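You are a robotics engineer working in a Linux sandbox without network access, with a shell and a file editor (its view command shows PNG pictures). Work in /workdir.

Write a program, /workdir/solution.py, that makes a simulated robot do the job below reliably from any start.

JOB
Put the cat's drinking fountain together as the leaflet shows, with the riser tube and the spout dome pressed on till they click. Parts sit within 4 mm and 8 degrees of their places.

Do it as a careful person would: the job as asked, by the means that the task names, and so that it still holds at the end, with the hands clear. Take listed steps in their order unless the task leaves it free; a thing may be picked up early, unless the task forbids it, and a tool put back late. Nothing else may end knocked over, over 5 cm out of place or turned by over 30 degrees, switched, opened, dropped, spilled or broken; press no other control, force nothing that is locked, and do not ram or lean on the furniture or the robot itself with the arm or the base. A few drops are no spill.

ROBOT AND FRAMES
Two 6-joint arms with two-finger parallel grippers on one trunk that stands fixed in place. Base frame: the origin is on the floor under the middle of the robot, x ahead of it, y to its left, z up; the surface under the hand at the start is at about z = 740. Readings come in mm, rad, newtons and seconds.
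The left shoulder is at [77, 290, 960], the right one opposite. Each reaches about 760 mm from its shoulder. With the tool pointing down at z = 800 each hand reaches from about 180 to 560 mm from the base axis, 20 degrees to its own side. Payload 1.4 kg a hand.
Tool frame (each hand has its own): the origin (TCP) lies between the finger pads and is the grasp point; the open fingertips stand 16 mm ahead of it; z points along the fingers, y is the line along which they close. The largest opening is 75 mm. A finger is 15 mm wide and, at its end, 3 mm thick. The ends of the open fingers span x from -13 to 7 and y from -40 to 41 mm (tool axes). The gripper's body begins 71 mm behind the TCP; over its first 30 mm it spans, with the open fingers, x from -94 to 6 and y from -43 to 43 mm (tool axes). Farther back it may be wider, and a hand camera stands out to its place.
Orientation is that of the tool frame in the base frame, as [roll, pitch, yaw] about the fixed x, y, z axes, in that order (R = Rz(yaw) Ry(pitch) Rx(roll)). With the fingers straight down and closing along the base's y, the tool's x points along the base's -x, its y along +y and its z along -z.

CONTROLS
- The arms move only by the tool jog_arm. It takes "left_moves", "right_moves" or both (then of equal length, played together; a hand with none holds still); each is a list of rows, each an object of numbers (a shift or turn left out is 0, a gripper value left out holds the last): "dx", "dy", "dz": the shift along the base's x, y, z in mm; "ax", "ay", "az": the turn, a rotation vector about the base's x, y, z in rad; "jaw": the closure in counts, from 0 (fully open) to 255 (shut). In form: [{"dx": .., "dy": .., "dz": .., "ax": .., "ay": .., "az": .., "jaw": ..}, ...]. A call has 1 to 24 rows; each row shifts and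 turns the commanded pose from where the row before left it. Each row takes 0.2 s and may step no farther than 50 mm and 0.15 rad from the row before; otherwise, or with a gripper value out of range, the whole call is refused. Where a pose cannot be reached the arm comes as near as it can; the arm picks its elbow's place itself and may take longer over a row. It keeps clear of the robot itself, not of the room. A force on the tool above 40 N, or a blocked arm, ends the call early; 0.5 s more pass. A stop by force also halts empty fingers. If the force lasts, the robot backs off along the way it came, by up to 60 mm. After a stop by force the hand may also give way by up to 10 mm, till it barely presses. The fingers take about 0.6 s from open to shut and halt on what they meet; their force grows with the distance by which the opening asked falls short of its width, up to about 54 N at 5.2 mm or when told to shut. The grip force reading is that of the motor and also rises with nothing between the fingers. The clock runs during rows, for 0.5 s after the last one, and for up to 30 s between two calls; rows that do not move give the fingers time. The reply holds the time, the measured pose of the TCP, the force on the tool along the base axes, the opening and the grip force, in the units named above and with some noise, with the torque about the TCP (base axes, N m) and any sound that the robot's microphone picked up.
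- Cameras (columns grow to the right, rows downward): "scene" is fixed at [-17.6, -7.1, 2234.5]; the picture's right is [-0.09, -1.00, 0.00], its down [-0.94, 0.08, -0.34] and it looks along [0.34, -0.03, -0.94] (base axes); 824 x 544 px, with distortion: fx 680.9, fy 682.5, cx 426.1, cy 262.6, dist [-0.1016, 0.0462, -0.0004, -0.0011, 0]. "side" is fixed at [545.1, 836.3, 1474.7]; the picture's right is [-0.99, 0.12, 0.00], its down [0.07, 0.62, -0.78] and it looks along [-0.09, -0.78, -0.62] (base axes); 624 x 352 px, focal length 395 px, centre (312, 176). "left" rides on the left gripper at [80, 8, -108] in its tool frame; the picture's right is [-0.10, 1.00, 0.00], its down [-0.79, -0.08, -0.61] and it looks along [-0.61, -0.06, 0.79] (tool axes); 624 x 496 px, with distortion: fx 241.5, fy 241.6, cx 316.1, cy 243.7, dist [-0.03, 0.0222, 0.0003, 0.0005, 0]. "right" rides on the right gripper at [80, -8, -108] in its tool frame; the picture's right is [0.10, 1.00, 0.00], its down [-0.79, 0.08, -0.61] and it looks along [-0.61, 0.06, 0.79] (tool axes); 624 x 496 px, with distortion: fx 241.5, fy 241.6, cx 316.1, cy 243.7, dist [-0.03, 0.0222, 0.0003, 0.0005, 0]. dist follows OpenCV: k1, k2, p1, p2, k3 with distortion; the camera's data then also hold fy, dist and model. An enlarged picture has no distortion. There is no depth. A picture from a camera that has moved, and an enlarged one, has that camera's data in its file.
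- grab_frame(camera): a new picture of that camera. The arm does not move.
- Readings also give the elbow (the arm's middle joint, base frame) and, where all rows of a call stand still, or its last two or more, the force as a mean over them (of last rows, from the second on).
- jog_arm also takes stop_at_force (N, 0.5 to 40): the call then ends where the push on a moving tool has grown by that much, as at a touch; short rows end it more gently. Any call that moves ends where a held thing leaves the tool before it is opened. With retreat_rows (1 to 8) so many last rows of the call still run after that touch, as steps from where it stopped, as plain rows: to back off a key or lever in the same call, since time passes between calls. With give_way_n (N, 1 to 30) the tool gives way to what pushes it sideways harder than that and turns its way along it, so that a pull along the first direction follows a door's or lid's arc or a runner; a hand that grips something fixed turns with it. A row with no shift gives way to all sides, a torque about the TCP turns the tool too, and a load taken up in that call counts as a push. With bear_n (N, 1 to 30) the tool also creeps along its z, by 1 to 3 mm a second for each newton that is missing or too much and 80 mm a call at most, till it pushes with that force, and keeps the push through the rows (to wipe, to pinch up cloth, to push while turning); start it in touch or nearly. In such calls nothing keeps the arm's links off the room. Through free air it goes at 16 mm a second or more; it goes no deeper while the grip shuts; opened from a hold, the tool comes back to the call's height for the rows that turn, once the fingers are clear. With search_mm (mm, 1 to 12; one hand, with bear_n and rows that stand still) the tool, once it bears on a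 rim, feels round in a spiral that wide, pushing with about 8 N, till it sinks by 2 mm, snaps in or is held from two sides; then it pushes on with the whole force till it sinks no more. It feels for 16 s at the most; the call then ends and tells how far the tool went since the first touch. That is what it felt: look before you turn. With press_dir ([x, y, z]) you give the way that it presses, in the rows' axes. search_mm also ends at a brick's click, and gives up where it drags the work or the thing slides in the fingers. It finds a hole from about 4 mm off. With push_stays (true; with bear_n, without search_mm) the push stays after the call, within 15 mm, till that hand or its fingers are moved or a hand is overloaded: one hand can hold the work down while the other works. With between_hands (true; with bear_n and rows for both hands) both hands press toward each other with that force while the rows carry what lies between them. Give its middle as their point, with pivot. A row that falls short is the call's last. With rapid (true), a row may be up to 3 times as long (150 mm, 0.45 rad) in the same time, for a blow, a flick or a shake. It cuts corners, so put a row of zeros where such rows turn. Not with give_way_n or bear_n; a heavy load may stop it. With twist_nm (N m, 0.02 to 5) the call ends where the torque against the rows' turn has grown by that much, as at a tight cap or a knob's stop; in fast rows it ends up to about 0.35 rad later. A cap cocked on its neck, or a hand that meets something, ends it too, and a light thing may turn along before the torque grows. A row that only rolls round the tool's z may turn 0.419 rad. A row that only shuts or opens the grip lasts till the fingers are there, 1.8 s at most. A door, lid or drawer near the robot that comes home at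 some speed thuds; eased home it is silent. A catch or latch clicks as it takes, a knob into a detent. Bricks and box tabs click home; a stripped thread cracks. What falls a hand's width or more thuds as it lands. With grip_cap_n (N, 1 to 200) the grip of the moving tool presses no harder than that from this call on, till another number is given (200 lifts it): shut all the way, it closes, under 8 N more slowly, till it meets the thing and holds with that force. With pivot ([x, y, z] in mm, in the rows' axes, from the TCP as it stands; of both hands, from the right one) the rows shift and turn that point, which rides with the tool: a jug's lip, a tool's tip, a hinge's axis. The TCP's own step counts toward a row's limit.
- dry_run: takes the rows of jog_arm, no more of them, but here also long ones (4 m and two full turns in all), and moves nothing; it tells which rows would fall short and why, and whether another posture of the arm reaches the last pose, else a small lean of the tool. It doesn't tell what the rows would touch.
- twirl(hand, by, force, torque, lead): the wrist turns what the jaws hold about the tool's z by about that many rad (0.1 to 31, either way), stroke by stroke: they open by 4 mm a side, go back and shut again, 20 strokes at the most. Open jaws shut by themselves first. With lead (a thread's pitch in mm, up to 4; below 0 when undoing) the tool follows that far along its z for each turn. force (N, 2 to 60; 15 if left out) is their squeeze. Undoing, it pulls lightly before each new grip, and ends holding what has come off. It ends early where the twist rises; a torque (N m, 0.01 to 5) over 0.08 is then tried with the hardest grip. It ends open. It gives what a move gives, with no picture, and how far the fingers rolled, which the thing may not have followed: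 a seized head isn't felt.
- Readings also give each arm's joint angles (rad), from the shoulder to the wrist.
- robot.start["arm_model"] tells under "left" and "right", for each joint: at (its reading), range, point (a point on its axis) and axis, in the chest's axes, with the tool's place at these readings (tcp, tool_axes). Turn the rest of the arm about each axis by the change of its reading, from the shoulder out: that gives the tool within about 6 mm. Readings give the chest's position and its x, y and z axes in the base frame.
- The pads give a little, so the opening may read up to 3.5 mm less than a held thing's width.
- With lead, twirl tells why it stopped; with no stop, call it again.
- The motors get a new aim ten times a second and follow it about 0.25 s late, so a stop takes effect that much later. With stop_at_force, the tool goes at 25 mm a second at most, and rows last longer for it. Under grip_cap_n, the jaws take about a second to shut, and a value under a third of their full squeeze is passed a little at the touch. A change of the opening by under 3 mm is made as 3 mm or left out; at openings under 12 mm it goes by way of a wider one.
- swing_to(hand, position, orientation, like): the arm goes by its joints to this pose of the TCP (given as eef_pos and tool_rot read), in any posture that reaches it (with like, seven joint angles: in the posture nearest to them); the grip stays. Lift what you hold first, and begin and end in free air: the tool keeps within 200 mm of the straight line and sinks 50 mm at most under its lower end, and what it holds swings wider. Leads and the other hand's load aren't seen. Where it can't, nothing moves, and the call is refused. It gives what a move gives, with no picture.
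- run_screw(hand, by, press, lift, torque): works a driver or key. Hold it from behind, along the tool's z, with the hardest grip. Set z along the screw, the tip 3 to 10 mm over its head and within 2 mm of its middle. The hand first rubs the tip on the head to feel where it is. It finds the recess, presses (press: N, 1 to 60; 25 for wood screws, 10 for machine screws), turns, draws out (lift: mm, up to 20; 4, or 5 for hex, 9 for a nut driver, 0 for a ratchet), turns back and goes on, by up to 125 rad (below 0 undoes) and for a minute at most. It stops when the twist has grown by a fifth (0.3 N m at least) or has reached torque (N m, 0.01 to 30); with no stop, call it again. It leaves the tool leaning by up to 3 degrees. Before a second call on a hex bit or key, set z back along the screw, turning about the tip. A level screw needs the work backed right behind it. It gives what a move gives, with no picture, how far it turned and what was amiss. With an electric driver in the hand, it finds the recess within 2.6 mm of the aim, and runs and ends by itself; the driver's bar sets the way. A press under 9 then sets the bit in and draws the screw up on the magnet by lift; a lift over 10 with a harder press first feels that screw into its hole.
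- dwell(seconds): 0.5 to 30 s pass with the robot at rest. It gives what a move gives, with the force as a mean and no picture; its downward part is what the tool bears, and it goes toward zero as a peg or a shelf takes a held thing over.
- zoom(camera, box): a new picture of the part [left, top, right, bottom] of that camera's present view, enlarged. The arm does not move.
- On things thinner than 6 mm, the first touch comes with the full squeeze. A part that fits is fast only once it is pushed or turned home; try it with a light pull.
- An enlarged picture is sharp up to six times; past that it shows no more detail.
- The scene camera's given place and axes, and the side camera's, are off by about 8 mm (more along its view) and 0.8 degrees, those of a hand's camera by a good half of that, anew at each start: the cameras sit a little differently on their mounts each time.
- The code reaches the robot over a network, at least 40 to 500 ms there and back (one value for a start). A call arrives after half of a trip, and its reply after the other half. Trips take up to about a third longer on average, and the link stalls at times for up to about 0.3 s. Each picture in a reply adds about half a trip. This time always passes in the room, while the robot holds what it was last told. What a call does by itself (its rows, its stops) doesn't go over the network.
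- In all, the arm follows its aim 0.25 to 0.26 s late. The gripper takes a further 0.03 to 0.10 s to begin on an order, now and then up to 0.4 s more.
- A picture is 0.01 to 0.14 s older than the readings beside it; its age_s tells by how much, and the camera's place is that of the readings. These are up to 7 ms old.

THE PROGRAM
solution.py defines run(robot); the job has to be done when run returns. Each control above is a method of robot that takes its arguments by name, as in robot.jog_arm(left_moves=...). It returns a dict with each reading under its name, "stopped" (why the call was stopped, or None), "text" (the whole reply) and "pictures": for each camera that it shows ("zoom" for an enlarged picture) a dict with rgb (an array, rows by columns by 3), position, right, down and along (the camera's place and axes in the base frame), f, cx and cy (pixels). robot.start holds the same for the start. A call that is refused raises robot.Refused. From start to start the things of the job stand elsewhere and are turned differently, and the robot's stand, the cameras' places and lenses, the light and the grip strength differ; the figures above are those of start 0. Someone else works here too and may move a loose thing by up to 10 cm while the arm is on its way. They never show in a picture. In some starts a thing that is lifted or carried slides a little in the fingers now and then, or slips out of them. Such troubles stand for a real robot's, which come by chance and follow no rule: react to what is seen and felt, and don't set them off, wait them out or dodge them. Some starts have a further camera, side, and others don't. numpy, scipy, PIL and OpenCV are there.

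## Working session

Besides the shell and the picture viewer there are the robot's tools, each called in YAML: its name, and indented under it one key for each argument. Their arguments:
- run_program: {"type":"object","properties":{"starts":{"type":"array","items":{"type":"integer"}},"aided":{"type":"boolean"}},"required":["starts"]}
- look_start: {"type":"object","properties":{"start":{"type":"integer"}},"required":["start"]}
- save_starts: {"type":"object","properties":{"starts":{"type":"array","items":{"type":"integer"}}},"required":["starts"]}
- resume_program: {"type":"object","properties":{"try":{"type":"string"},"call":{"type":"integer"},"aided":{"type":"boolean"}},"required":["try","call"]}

Start 0 reads:
time: 0.0
left_eef_pos: [307.3, 132.3, 979.0]
left_tool_rot: [-3.126, 0.01, -3.141]
left_wrist_force: [-0.2, -0.3, 1.5]
left_torque: [0.02, -0.02, 0.04]
left_opening: 75.0
left_finger_force: 0.0
left_joint angles: [0.518, 0.229, 0.0, 1.571, 1.325, 1.562, 0.518]
left_elbow: [129.0, 260.1, 1216.9]
right_eef_pos: [335.7, -206.6, 978.3]
right_tool_rot: [3.128, 0.004, -3.141]
right_wrist_force: [-0.6, -0.1, 0.9]
right_torque: [-0.01, 0.01, -0.04]
right_opening: 75.0
right_finger_force: 0.0
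right_joint angles: [0.279, 0.227, 0.0, 1.578, 1.33, 1.559, 0.279]
right_elbow: [136.0, -278.0, 1217.0]
chest position: [0.1, 0.0, 960.0]
chest axes: [[1.0, -0.0002, 0.0], [0.0002, 1.0, 0.0], [0.0, 0.0, 1.0]]
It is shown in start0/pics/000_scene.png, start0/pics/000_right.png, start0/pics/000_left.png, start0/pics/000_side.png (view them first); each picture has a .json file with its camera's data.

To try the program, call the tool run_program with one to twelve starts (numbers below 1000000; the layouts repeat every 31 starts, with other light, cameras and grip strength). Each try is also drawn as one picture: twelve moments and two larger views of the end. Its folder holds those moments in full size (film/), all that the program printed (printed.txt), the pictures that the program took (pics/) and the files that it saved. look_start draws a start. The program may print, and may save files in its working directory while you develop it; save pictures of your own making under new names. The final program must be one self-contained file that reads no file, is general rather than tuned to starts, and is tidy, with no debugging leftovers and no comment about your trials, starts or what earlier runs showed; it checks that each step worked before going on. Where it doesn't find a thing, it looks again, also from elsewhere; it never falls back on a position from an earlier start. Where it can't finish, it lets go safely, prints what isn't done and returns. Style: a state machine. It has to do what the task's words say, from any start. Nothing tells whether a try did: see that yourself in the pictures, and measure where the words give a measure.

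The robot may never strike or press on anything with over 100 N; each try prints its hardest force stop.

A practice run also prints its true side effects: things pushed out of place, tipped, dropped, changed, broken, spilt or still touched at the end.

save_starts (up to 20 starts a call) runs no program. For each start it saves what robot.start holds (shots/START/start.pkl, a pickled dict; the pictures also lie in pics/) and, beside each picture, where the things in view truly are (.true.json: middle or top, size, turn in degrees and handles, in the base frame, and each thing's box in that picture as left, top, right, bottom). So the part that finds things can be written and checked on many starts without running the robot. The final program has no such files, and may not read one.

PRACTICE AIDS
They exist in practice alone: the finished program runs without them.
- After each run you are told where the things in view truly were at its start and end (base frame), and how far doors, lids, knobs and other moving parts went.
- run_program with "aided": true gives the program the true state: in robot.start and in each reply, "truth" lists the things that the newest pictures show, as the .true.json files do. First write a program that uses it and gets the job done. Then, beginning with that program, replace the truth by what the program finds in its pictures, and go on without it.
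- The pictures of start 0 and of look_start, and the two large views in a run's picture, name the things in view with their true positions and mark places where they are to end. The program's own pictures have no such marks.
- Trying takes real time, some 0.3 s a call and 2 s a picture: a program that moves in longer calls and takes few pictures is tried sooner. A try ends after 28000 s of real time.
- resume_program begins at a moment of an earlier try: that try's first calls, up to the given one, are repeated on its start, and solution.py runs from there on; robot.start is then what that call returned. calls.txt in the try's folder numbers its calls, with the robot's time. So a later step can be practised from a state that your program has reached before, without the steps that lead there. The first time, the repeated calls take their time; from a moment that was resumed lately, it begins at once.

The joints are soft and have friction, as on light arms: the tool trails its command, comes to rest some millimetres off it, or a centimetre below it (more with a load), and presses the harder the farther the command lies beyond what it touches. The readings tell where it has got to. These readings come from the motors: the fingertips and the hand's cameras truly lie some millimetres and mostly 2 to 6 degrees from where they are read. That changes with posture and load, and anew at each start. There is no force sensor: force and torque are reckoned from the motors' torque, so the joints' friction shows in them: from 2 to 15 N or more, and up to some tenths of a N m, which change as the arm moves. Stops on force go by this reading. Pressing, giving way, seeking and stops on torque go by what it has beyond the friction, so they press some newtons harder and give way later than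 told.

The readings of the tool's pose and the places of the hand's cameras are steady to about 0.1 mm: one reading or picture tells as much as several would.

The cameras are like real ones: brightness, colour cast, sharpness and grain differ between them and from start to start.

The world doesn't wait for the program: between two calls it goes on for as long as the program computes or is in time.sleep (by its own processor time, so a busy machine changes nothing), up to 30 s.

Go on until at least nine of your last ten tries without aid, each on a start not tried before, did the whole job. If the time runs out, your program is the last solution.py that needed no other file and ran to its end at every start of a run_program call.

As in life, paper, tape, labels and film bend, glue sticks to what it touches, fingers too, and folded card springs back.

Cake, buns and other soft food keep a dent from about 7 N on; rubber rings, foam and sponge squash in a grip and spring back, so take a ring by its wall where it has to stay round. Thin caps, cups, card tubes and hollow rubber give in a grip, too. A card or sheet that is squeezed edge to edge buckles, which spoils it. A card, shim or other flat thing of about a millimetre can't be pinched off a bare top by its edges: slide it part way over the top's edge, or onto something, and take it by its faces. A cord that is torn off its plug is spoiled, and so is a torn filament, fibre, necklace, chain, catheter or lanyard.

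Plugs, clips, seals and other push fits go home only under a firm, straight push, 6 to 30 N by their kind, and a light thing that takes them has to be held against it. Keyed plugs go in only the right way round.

```bash
cd /workdir; ls -laR . | head -50; cat start0/pics/*.json; nproc; free -g
```

```text
.:
total 16
drwxr-xr-x  4 agent agent 4096 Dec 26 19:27 .
drwxr-xr-x 22 root  root  4096 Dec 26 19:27 ..
drwxr-xr-x  2 agent agent 4096 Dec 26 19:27 pics
drwxr-xr-x  3 agent agent 4096 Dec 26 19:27 start0

./pics:
total 8
drwxr-xr-x 2 agent agent 4096 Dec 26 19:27 .
drwxr-xr-x 4 agent agent 4096 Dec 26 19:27 ..

./start0:
total 12
drwxr-xr-x 3 agent agent 4096 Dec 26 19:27 .
drwxr-xr-x 4 agent agent 4096 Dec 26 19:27 ..
drwxr-xr-x 2 agent agent 4096 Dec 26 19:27 pics

./start0/pics:
total 1656
drwxr-xr-x 2 agent agent   4096 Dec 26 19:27 .
drwxr-xr-x 3 agent agent   4096 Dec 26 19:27 ..
-rw-r--r-- 1 agent agent    272 Jan  1  1970 000_left.json
-rw-r--r-- 1 agent agent 353229 Jan  1  1970 000_left.png
-rw-r--r-- 1 agent agent    272 Jan  1  1970 000_right.json
-rw-r--r-- 1 agent agent 434729 Jan  1  1970 000_right.png
-rw-r--r-- 1 agent agent    274 Jan  1  1970 000_scene.json
-rw-r--r-- 1 agent agent 589747 Jan  1  1970 000_scene.png
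-rw-r--r-- 1 agent agent    195 Jan  1  1970 000_side.json
-rw-r--r-- 1 agent agent 286571 Jan  1  1970 000_side.png
{"position": [226.0, 141.7, 1086.3], "right": [0.0982, 0.9951, -0.0161], "down": [0.7808, -0.067, 0.6211], "along": [0.617, -0.0735, -0.7836], "f": 241.5, "cx": 316.1, "cy": 243.7, "fy": 241.6, "dist": [-0.03, 0.0222, 0.0003, 0.0005, 0], "model": "radial", "age_s": 0.088}{"position": [255.7, -215.4, 1086.2], "right": [-0.097, 0.9952, 0.0114], "down": [0.7852, 0.0695, 0.6154], "along": [0.6116, 0.0686, -0.7881], "f": 241.5, "cx": 316.1, "cy": 243.7, "fy": 241.6, "dist": [-0.03, 0.0222, 0.0003, 0.0005, 0], "model": "radial", "age_s": 0.094}{"position": [-17.6, -7.1, 2234.5], "right": [-0.09, -0.9959, 0.0], "down": [-0.9373, 0.0847, -0.3382], "along": [0.3368, -0.0304, -0.9411], "f": 680.9, "cx": 426.1, "cy": 262.6, "fy": 682.5, "dist": [-0.1016, 0.0462, -0.0004, -0.0011, 0], "model": "radial", "age_s": 0.088}{"position": [545.1, 836.3, 1474.7], "right": [-0.9931, 0.1176, 0.0], "down": [0.0733, 0.6188, -0.7821], "along": [-0.092, -0.7767, -0.6231], "f": 394.8, "cx": 312.0, "cy": 176.0, "age_s": 0.098}2
               total        used        free      shared  buff/cache   available
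Mem:               3           0           3           0           0           3
Swap:              0           0           0
```

View /workdir/start0/pics/000_scene.png

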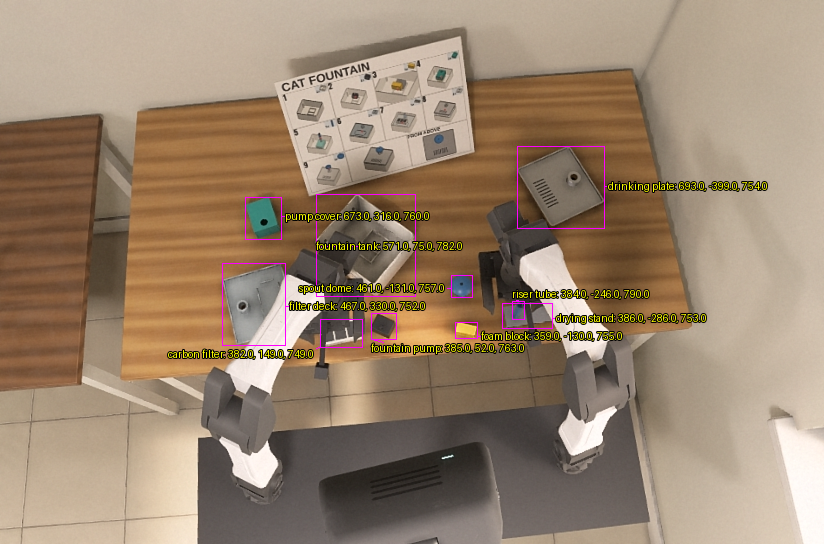

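View /workdir/start0/pics/000_right.png

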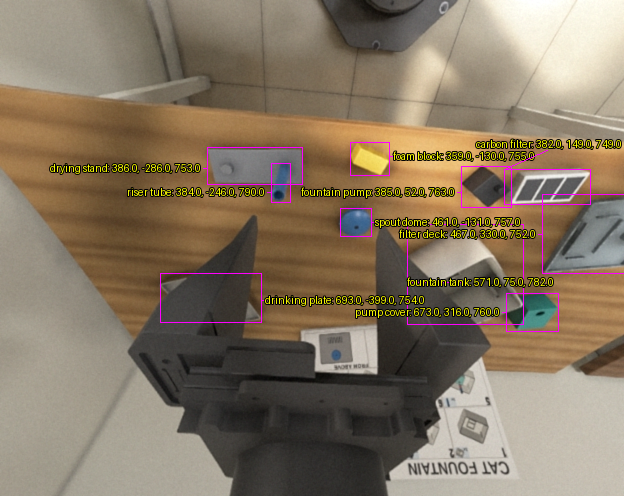

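View /workdir/start0/pics/000_left.png

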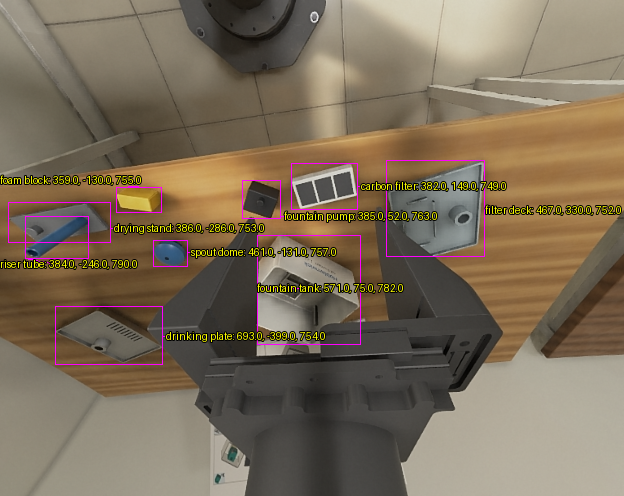

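View /workdir/start0/pics/000_side.png

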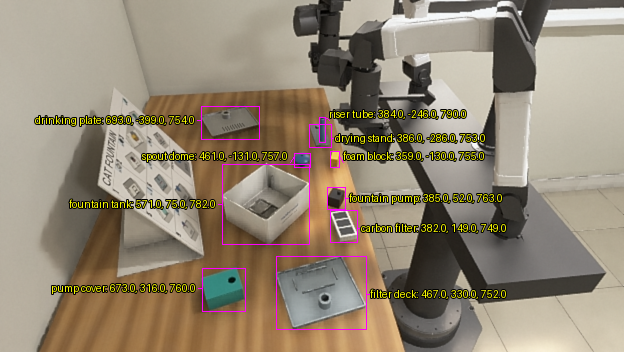

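```bash
cd /workdir; cat > solution.py <<'EOF'
import numpy as np
from PIL import Image
def run(robot):
    print({k:(v if k not in('pictures',) else list(v)) for k,v in robot.start.items()})
    print(dir(robot))
    for b in ([270,30,480,200],[275,70,375,150],[350,50,450,130],[385,35,485,115],[290,120,390,200],[360,100,480,190],[310,190,420,300],[215,255,315,355],[510,140,610,235],[440,265,560,345],[310,295,410,360],[230,185,300,250]):
        r=robot.zoom(camera='scene',box=b)
        print(r['text'], {k:(v if k!='rgb' else v.shape) for k,v in r['pictures']['zoom'].items()})
    for b in ([215,155,315,250],[270,250,375,335],[195,100,265,145],[290,110,360,180],[320,180,365,250],[195,260,255,315]):
        r=robot.zoom(camera='side',box=b)
EOF
```

```text
(no output)
```

run_program:
  starts: [0]
  aided: true

```text
start 0: the program ran to its end; ended at 2 s after 18 calls; force stops 0; side effects: none; picture: runs/001_start0/film.png
truly, at the start (base frame, mm): fountain tank middle [571.0, 75.0, 782.0], turned -133.0 degrees; fountain pump middle [385.0, 52.0, 763.0], turned 60.0 degrees; foam block middle [359.0, -130.0, 755.0], turned -108.0 degrees; pump cover middle [673.0, 316.0, 760.0], turned 105.0 degrees; filter deck middle [467.0, 330.0, 752.0], turned 12.0 degrees; carbon filter middle [382.0, 149.0, 749.0], turned -83.0 degrees; drinking plate middle [693.0, -399.0, 754.0], turned -159.0 degrees; riser tube middle [384.0, -246.0, 790.0], turned -86.0 degrees; spout dome middle [461.0, -131.0, 757.0], turned 174.0 degrees; drying stand middle [386.0, -286.0, 753.0], turned -86.0 degrees
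truly, at the end (base frame, mm): fountain tank middle [571.0, 75.0, 782.0], turned -133.0 degrees; fountain pump middle [385.0, 52.0, 763.0], turned 60.0 degrees; foam block middle [359.0, -130.0, 755.0], turned -108.0 degrees; pump cover middle [673.0, 316.0, 760.0], turned 105.0 degrees; filter deck middle [467.0, 330.0, 752.0], turned 12.0 degrees; carbon filter middle [382.0, 149.0, 749.0], turned -83.0 degrees; drinking plate middle [693.0, -399.0, 754.0], turned -159.0 degrees; riser tube middle [384.0, -246.0, 790.0], turned -86.0 degrees; spout dome middle [461.0, -131.0, 757.0], turned 174.0 degrees; drying stand middle [386.0, -286.0, 753.0], turned -86.0 degrees
4520.4, 'cx': 351.5, 'cy': 1524.8, 'age_s': 0.075, 'rgb': (543, 824, 3)}
6.72 times; it has an f, cx and cy of its own {'position': array([ -17.6,   -7.1, 2234.5]), 'right': array([-0.09  , -0.9959,  0.    ]), 'down': array([-0.9373,  0.0847, -0.3382]), 'along': array([ 0.3368, -0.0304, -0.9411]), 'f': 4574.2, 'cx': 993.6, 'cy': 963.0, 'age_s': 0.072, 'rgb': (543, 824, 3)}
5.99 times; it has an f, cx and cy of its own {'position': array([ -17.6,   -7.1, 2234.5]), 'right': array([-0.09  , -0.9959,  0.    ]), 'down': array([-0.9373,  0.0847, -0.3382]), 'along': array([ 0.3368, -0.0304, -0.9411]), 'f': 4075.8, 'cx': 448.3, 'cy': 976.9, 'age_s': 0.102, 'rgb': (543, 824, 3)}
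4.93 times; it has an f, cx and cy of its own {'position': array([ -17.6,   -7.1, 2234.5]), 'right': array([-0.09  , -0.9959,  0.    ]), 'down': array([-0.9373,  0.0847, -0.3382]), 'along': array([ 0.3368, -0.0304, -0.9411]), 'f': 3357.1, 'cx': 714.2, 'cy': 358.2, 'age_s': 0.075, 'rgb': (543, 824, 3)}
5.38 times; it has an f, cx and cy of its own {'position': array([ -17.6,   -7.1, 2234.5]), 'right': array([-0.09  , -0.9959,  0.    ]), 'down': array([-0.9373,  0.0847, -0.3382]), 'along': array([ 0.3368, -0.0304, -0.9411]), 'f': 3665.7, 'cx': 1285.9, 'cy': 40.9, 'age_s': 0.095, 'rgb': (543, 824, 3)}
5.65 times; it has an f, cx and cy of its own {'position': array([ -17.6,   -7.1, 2234.5]), 'right': array([-0.09  , -0.9959,  0.    ]), 'down': array([-0.9373,  0.0847, -0.3382]), 'along': array([ 0.3368, -0.0304, -0.9411]), 'f': 3849.3, 'cx': -351.6, 'cy': 698.6, 'age_s': 0.092, 'rgb': (543, 824, 3)}
6.75 times; it has an f, cx and cy of its own {'position': array([ -17.6,   -7.1, 2234.5]), 'right': array([-0.09  , -0.9959,  0.    ]), 'down': array([-0.9373,  0.0847, -0.3382]), 'along': array([ 0.3368, -0.0304, -0.9411]), 'f': 4599.1, 'cx': -90.0, 'cy': -16.1, 'age_s': 0.089, 'rgb': (543, 824, 3)}
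8.20 times; it has an f, cx and cy of its own {'position': array([ -17.6,   -7.1, 2234.5]), 'right': array([-0.09  , -0.9959,  0.    ]), 'down': array([-0.9373,  0.0847, -0.3382]), 'along': array([ 0.3368, -0.0304, -0.9411]), 'f': 5582.6, 'cx': 955.9, 'cy': -261.4, 'age_s': 0.099, 'rgb': (543, 824, 3)}
8.29 times; it has an f, cx and cy of its own {'position': array([ -17.6,   -7.1, 2234.5]), 'right': array([-0.09  , -0.9959,  0.    ]), 'down': array([-0.9373,  0.0847, -0.3382]), 'along': array([ 0.3368, -0.0304, -0.9411]), 'f': 5643.0, 'cx': 1755.5, 'cy': 647.2, 'age_s': 0.072, 'rgb': (543, 824, 3)}
```

save_starts:
  starts: [0,1,2,3,4,5,6,7,8,9,10,11,12,13,14,15,16,17,18,19]

```text
shots/0: start.pkl, pics/000_scene.true.json, pics/000_right.true.json, pics/000_left.true.json, pics/000_side.true.json
shots/1: start.pkl, pics/000_scene.true.json, pics/000_right.true.json, pics/000_left.true.json, pics/000_side.true.json
shots/2: start.pkl, pics/000_scene.true.json, pics/000_right.true.json, pics/000_left.true.json, pics/000_side.true.json
shots/3: start.pkl, pics/000_scene.true.json, pics/000_right.true.json, pics/000_left.true.json, pics/000_side.true.json
shots/4: start.pkl, pics/000_scene.true.json, pics/000_right.true.json, pics/000_left.true.json, pics/000_side.true.json
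shots/5: start.pkl, pics/000_scene.true.json, pics/000_right.true.json, pics/000_left.true.json, pics/000_side.true.json
shots/6: start.pkl, pics/000_scene.true.json, pics/000_right.true.json, pics/000_left.true.json, pics/000_side.true.json
shots/7: start.pkl, pics/000_scene.true.json, pics/000_right.true.json, pics/000_left.true.json, pics/000_side.true.json
shots/8: start.pkl, pics/000_scene.true.json, pics/000_right.true.json, pics/000_left.true.json, pics/000_side.true.json
shots/9: start.pkl, pics/000_scene.true.json, pics/000_right.true.json, pics/000_left.true.json, pics/000_side.true.json
shots/10: start.pkl, pics/000_scene.true.json, pics/000_right.true.json, pics/000_left.true.json, pics/000_side.true.json
shots/11: start.pkl, pics/000_scene.true.json, pics/000_right.true.json, pics/000_left.true.json, pics/000_side.true.json
shots/12: start.pkl, pics/000_scene.true.json, pics/000_right.true.json, pics/000_left.true.json, pics/000_side.true.json
shots/13: start.pkl, pics/000_scene.true.json, pics/000_right.true.json, pics/000_left.true.json, pics/000_side.true.json
shots/14: start.pkl, pics/000_scene.true.json, pics/000_right.true.json, pics/000_left.true.json, pics/000_side.true.json
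shots/15: start.pkl, pics/000_scene.true.json, pics/000_right.true.json, pics/000_left.true.json, pics/000_side.true.json
shots/16: start.pkl, pics/000_scene.true.json, pics/000_right.true.json, pics/000_left.true.json, pics/000_side.true.json
shots/17: start.pkl, pics/000_scene.true.json, pics/000_right.true.json, pics/000_left.true.json, pics/000_side.true.json
shots/18: start.pkl, pics/000_scene.true.json, pics/000_right.true.json, pics/000_left.true.json, pics/000_side.true.json
shots/19: start.pkl, pics/000_scene.true.json, pics/000_right.true.json, pics/000_left.true.json, pics/000_side.true.json
```

```bash
cd /workdir; ls -R runs/001_start0 shots/0; head -c 6000 runs/001_start0/printed.txt; cat shots/0/pics/000_scene.true.json; cat runs/001_start0/calls.txt
```

```text
runs/001_start0:
calls.txt
film
film.png
pics
printed.txt
solution.py

runs/001_start0/film:
00_0s.png
01_0s.png
02_0s.png
03_0s.png
04_0s.png
05_0s.png
06_2s.png
07_2s.png
08_2s.png
09_2s.png
10_2s.png
11_2s.png

runs/001_start0/pics:
000_left.json
000_left.png
000_right.json
000_right.png
000_scene.json
000_scene.png
000_side.json
000_side.png
001_zoom.json
001_zoom.png
002_zoom.json
002_zoom.png
003_zoom.json
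003_zoom.png
004_zoom.json
004_zoom.png
005_zoom.json
005_zoom.png
006_zoom.json
006_zoom.png
007_zoom.json
007_zoom.png
008_zoom.json
008_zoom.png
009_zoom.json
009_zoom.png
010_zoom.json
010_zoom.png
011_zoom.json
011_zoom.png
012_zoom.json
012_zoom.png
013_zoom.json
013_zoom.png
014_zoom.json
014_zoom.png
015_zoom.json
015_zoom.png
016_zoom.json
016_zoom.png
017_zoom.json
017_zoom.png
018_zoom.json
018_zoom.png

shots/0:
pics
start.pkl

shots/0/pics:
000_left.json
000_left.png
000_left.true.json
000_right.json
000_right.png
000_right.true.json
000_scene.json
000_scene.png
000_scene.true.json
000_side.json
000_side.png
000_side.true.json
{'stopped': None, 'text': 'time: 0.0\nleft_eef_pos: [307.3, 132.3, 979.0]\nleft_tool_rot: [-3.126, 0.01, -3.141]\nleft_wrist_force: [-0.2, -0.3, 1.5]\nleft_torque: [0.02, -0.02, 0.04]\nleft_opening: 75.0\nleft_finger_force: 0.0\nleft_joint angles: [0.518, 0.229, 0.0, 1.571, 1.325, 1.562, 0.518]\nleft_elbow: [129.0, 260.1, 1216.9]\nright_eef_pos: [335.7, -206.6, 978.3]\nright_tool_rot: [3.128, 0.004, -3.141]\nright_wrist_force: [-0.6, -0.1, 0.9]\nright_torque: [-0.01, 0.01, -0.04]\nright_opening: 75.0\nright_finger_force: 0.0\nright_joint angles: [0.279, 0.227, 0.0, 1.578, 1.33, 1.559, 0.279]\nright_elbow: [136.0, -278.0, 1217.0]\nchest position: [0.1, 0.0, 960.0]\nchest axes: [[1.0, -0.0002, 0.0], [0.0002, 1.0, 0.0], [0.0, 0.0, 1.0]]', 'time': 0.0, 'left_eef_pos': [307.3, 132.3, 979.0], 'left_tool_rot': [-3.126, 0.01, -3.141], 'left_wrist_force': [-0.2, -0.3, 1.5], 'left_torque': [0.02, -0.02, 0.04], 'left_opening': 75.0, 'left_finger_force': 0.0, 'left_joint angles': [0.518, 0.229, 0.0, 1.571, 1.325, 1.562, 0.518], 'left_elbow': [129.0, 260.1, 1216.9], 'right_eef_pos': [335.7, -206.6, 978.3], 'right_tool_rot': [3.128, 0.004, -3.141],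 'right_wrist_force': [-0.6, -0.1, 0.9], 'right_torque': [-0.01, 0.01, -0.04], 'right_opening': 75.0, 'right_finger_force': 0.0, 'right_joint angles': [0.279, 0.227, 0.0, 1.578, 1.33, 1.559, 0.279], 'right_elbow': [136.0, -278.0, 1217.0], 'chest position': [0.1, 0.0, 960.0], 'chest axes': [[1.0, -0.0002, 0.0], [0.0002, 1.0, 0.0], [0.0, 0.0, 1.0]], 'truth': [{'name': 'fountain tank', 'centre': [571.0, 75.0, 782.0], 'size': [170.0, 150.0, 85.0], 'yaw': -133.0, 'tilt': 0, 'foot_top_z': [740.0, 825.0]}, {'name': 'fountain pump', 'centre': [385.0, 52.0, 763.0], 'size': [44.0, 36.0, 46.0], 'yaw': 60.0, 'tilt': 0, 'foot_top_z': [740.0, 786.0]}, {'name': 'foam block', 'centre': [359.0, -130.0, 755.0], 'size': [44.0, 22.0, 30.0], 'yaw': -108.0, 'tilt': 0, 'foot_top_z': [740.0, 770.0]}, {'name': 'pump cover', 'centre': [673.0, 316.0, 760.0], 'size': [58.0, 76.0, 40.0], 'yaw': 105.0, 'tilt': 0, 'foot_top_z': [740.0, 780.0]}, {'name': 'filter deck', 'centre': [467.0, 330.0, 752.0], 'size': [161.0, 141.0, 24.0], 'yaw': 12.0, 'tilt': 0, 'foot_top_z': [740.0, 764.0]}, {'name': 'carbon filter', 'centre': [382.0, 149.0, 749.0], 'size': [90.0, 46.0, 18.0], 'yaw': -83.0, 'tilt': 0, 'foot_top_z': [740.0, 758.0]}, {'name': 'drinking plate', 'centre': [693.0, -399.0, 754.0], 'size': [170.0, 150.0, 27.0], 'yaw': -159.0, 'tilt': 0, 'foot_top_z': [740.0, 767.0]}, {'name': 'riser tube', 'centre': [384.0, -246.0, 790.0], 'size': [16.0, 16.0, 85.0], 'yaw': -86.0, 'tilt': 0, 'foot_top_z': [748.0, 833.0]}, {'name': 'spout dome', 'centre': [461.0, -131.0, 757.0], 'size': [50.0, 50.0, 34.0], 'yaw': 174.0, 'tilt': 0, 'foot_top_z': [740.0, 774.0]}, {'name': 'drying stand', 'centre': [386.0, -286.0, 753.0], 'size': [130.0, 50.0, 26.0], 'yaw': -86.0, 'tilt': 0, 'foot_top_z': [740.0, 766.0]}], 'pictures': ['scene',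 'right', 'left', 'side'], 'arm_model': {'left': {'at': [0.51836, 0.22899, 0.0, 1.57149, 1.32453, 1.56224, 0.51801], 'range': [[-2.58309, 3.01942], [-1.53589, 2.05949], [0.0, 0.0], [0.03491, 3.05433], [-1.53589, 1.53589], [0.03491, 3.10669], [-2.05949, 2.05949]], 'point': [[60.0, 300.0, -40.9], [77.4, 290.1, 0.0], [77.4, 290.1, 0.0], [129.4, 260.4, 257.1], [348.5, 135.4, 259.7], [383.9, 115.3, 186.4], [349.9, 134.3, 150.4]], 'axis': [[0.0, 0.0, -1.0], [0.4954, 0.8687, 0.0], [0.0, 0.0, 0.0], [0.4954, 0.8687, 0.0], [0.4954, 0.8687, 0.0], [0.8685, -0.4954, 0.0165], [-0.0101, 0.0155, 0.9998]], 'slides': [False, False, False, False, False, False, False], 'tcp': [307.3, 132.3, 19.0], 'tool_axes': [[-1.0, 0.0003, -0.0101], [0.0004, 0.9999, -0.0155], [0.0101, -0.0155, -0.9998]]}, 'right': {'at': [0.27855, 0.22672, 0.0, 1.57795, 1.33046, 1.55893, 0.2789], 'range': [[-2.58309, 3.01942], [-1.53589, 2.05949], [0.0, 0.0], [0.03491, 3.05433], [-1.53589, 1.53589], [0.03491, 3.10669], [-2.05949, 2.05949]], 'point': [[60.0, -300.0, -40.9], [79.2, -294.5, 0.0], [79.2, -294.5, 0.0], [136.3, -278.2, 257.2], [378.8, -208.8, 258.9], [417.2, -197.8, 185.1], [379.3, -208.2, 149.6]], 'axis': [[0.0, 0.0, 1.0], [-0.275, 0.9614, 0.0], [0.0, 0.0, 0.0], [-0.275, 0.9614, 0.0], [-0.275, 0.9614, 0.0], [-0.9614, -0.275, -0.0064], [0.0029, 0.0132, -0.9999]], 'slides': [False, False, False, False, False, False, False], 'tcp': [335.7, -206.5, 18.4], 'tool_axes': [[-1.0, 0.0003, -0.0029], [0.0003, 0.9999, 0.0132], [0.0029, 0.0132, -0.9999]]}}}
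['Refused', '__class__', '__delattr__', '__dict__', '__dir__', '__doc__', '__eq__', '__firstlineno__', '__format__', '__ge__', '__getattr__', '__getattribute__', '__getstate__', '__gt__', '__hash__', '__init__', '__init_subclass__', '__le__', '__lt__', '__module__', '__ne__', '__new__', '__reduce__', '__reduce_ex__', '__repr__', '__setattr__', '__sizeof__', '__static_attributes__', '__str__', '__subclasshook__', '__weakref__', '_answer', '_n', 'start']
3.14 times; it has an f, cx and cy of its own {'position': array([ -17.6,   -7.1, 2234.5]), 'right': array([-0.09  , -0.9959,  0.    ]), 'down': array([-0.9373,  0.0847, -0.3382]), 'along': array([ 0.3368, -0.0304, -0.9411]), 'f': 2135.7, 'cx': 574.6, 'cy': 739.0, 'age_s': 0.085, 'rgb': (543, 824, 3)}
6.64 times; it has an f, cx and cy of its own {'position': array([ -17.6,   -7.1, 2234.5]), 'right': array([-0.09  , -0.9959,  0.    ]), 'down': array([-0.9373,  0.0847, -0.3382]), 'along': array([ 0.3368, -0.0304, -0.9411]), 'f': 4520.4, 'cx': 1089.3, 'cy': 1290.8, 'age_s': 0.082, 'rgb': (543, 824, 3)}
6.66 times; it has an f, cx and cy of its own {'position': array([ -17.6,   -7.1, 2234.5]), 'right': array([-0.09  , -0.9959,  0.    ]), 'down': array([-0.9373,  0.0847, -0.3382]), 'along': array([ 0.3368, -0.0304, -0.9411]), 'f': 4535.0, 'cx': 586.9, 'cy': 1427.2, 'age_s': 0.088, 'rgb': (543, 824, 3)}
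6.64 times; it has an f, cx and cy of its own {'position': array([ -17.6,   -7.1, 2234.5]), 'right': array([-0.09  , -0.9959,  0.    ]), '{"time_s": 0.0, "things": [{"name": "fountain tank", "centre": [571.0, 75.0, 782.0], "size": [170.0, 150.0, 85.0], "yaw": -133.0, "tilt": 0, "foot_top_z": [740.0, 825.0], "box": [316, 194, 415, 296]}, {"name": "fountain pump", "centre": [385.0, 52.0, 763.0], "size": [44.0, 36.0, 46.0], "yaw": 60.0, "tilt": 0, "foot_top_z": [740.0, 786.0], "box": [371, 313, 396, 339]}, {"name": "foam block", "centre": [359.0, -130.0, 755.0], "size": [44.0, 22.0, 30.0], "yaw": -108.0, "tilt": 0, "foot_top_z": [740.0, 770.0], "box": [455, 322, 477, 338]}, {"name": "pump cover", "centre": [673.0, 316.0, 760.0], "size": [58.0, 76.0, 40.0], "yaw": 105.0, "tilt": 0, "foot_top_z": [740.0, 780.0], "box": [245, 197, 281, 239]}, {"name": "filter deck", "centre": [467.0, 330.0, 752.0], "size": [161.0, 141.0, 24.0], "yaw": 12.0, "tilt": 0, "foot_top_z": [740.0, 764.0], "box": [222, 263, 285, 345]}, {"name": "carbon filter", "centre": [382.0, 149.0, 749.0], "size": [90.0, 46.0, 18.0], "yaw": -83.0, "tilt": 0, "foot_top_z": [740.0, 758.0], "box": [320, 319, 362, 347]}, {"name": "drinking plate", "centre": [693.0, -399.0, 754.0], "size": [170.0, 150.0, 27.0], "yaw": -159.0, "tilt": 0, "foot_top_z": [740.0, 767.0], "box": [517, 146, 604, 228]}, {"name": "riser tube", "centre": [384.0, -246.0, 790.0], "size": [16.0, 16.0, 85.0], "yaw": -86.0, "tilt": 0, "foot_top_z": [748.0, 833.0], "box": [512, 301, 524, 319]}, {"name": "spout dome", "centre": [461.0, -131.0, 757.0], "size": [50.0, 50.0, 34.0], "yaw": 174.0, "tilt": 0, "foot_top_z": [740.0, 774.0], "box": [451, 275, 472, 297]}, {"name": "drying stand", "centre": [386.0, -286.0, 753.0], "size": [130.0, 50.0, 26.0], "yaw":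 -86.0, "tilt": 0, "foot_top_z": [740.0, 766.0], "box": [502, 303, 552, 328]}]}1 0.1 s zoom
2 0.3 s zoom
3 0.4 s zoom
4 0.5 s zoom
5 0.7 s zoom
6 0.8 s zoom
7 0.9 s zoom
8 1.0 s zoom
9 1.2 s zoom
10 1.3 s zoom
11 1.4 s zoom
12 1.6 s zoom
13 1.7 s zoom
14 1.8 s zoom
15 1.9 s zoom
16 2.0 s zoom
17 2.2 s zoom
18 2.3 s zoom
```

View /workdir/runs/001_start0/pics/001_zoom.png

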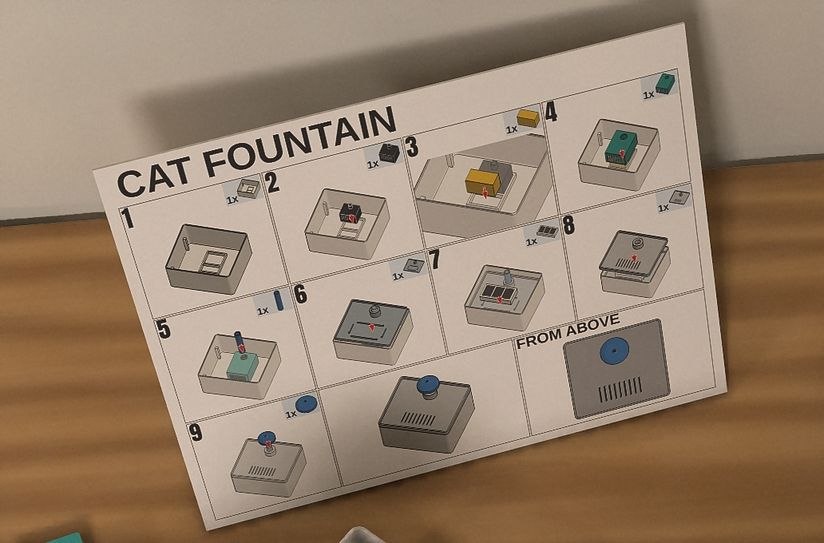

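View /workdir/runs/001_start0/pics/002_zoom.png

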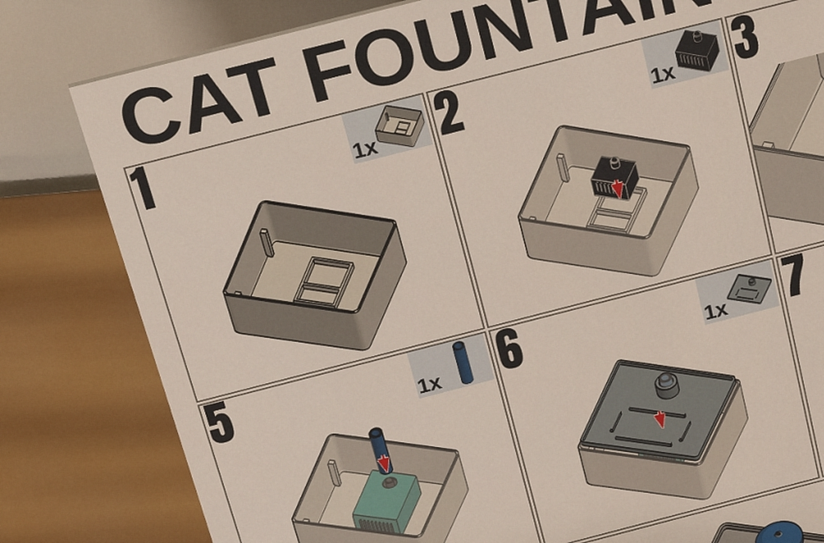

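View /workdir/runs/001_start0/pics/004_zoom.png

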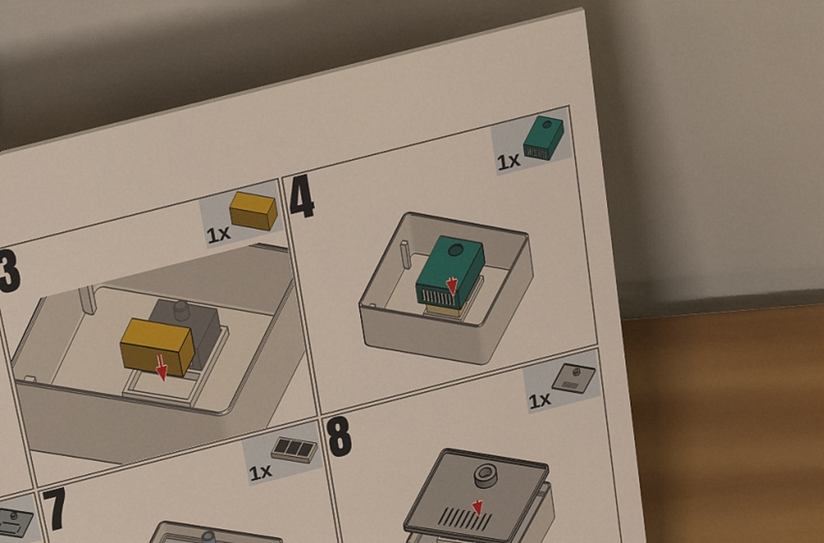

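View /workdir/runs/001_start0/pics/005_zoom.png

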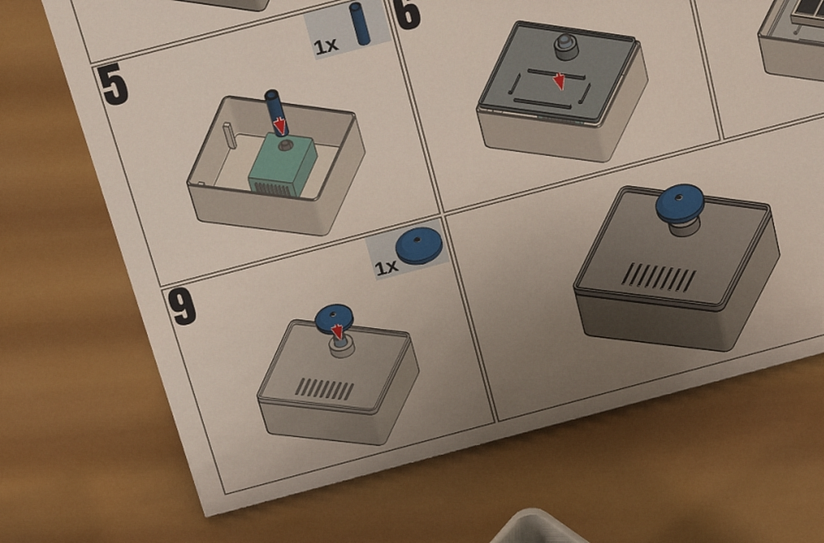

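View /workdir/runs/001_start0/pics/006_zoom.png

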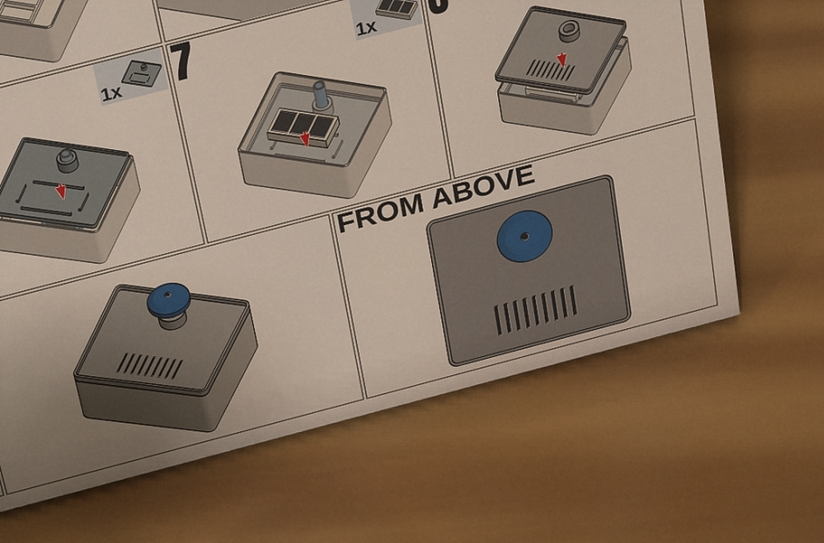

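```bash
cd /workdir; cat > mont.py <<'EOF'
import sys
from PIL import Image, ImageDraw
def mont(files,out,cols=3,w=600,labels=None):
    ims=[Image.open(f).convert('RGB') if isinstance(f,str) else Image.fromarray(f) for f in files]
    ims=[i.resize((w,int(i.height*w/i.width)),Image.LANCZOS) for i in ims]
    h=max(i.height for i in ims)
    rows=(len(ims)+cols-1)//cols
    M=Image.new('RGB',(cols*w,rows*h))
    d=ImageDraw.Draw(M)
    for k,i in enumerate(ims):
        M.paste(i,((k%cols)*w,(k//cols)*h))
        lab=labels[k] if labels else (files[k][-32:] if isinstance(files[k],str) else str(k))
        d.text(((k%cols)*w+3,(k//cols)*h+3),lab,fill=(255,0,0))
    M.save(out)
if __name__=='__main__':
    mont(sys.argv[4:],sys.argv[1],int(sys.argv[2]),int(sys.argv[3]))
EOF
python mont.py /tmp/a.png 2 780 runs/001_start0/pics/0{07,08,09,10,11,12}_zoom.png; python mont.py /tmp/b.png 2 624 runs/001_start0/pics/0{13,14,15,16,17,18}_zoom.png; python mont.py /tmp/c.png 3 620 shots/{1,2,3,4,5,6,7,8,9}/pics/000_scene.png; python -V; python -c "import cv2,scipy,numpy;print(cv2.__version__,scipy.__version__,numpy.__version__)"; pip list 2>/dev/null
```

```text
Python 3.13.15
4.12.0 1.16.1 2.3.5
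```

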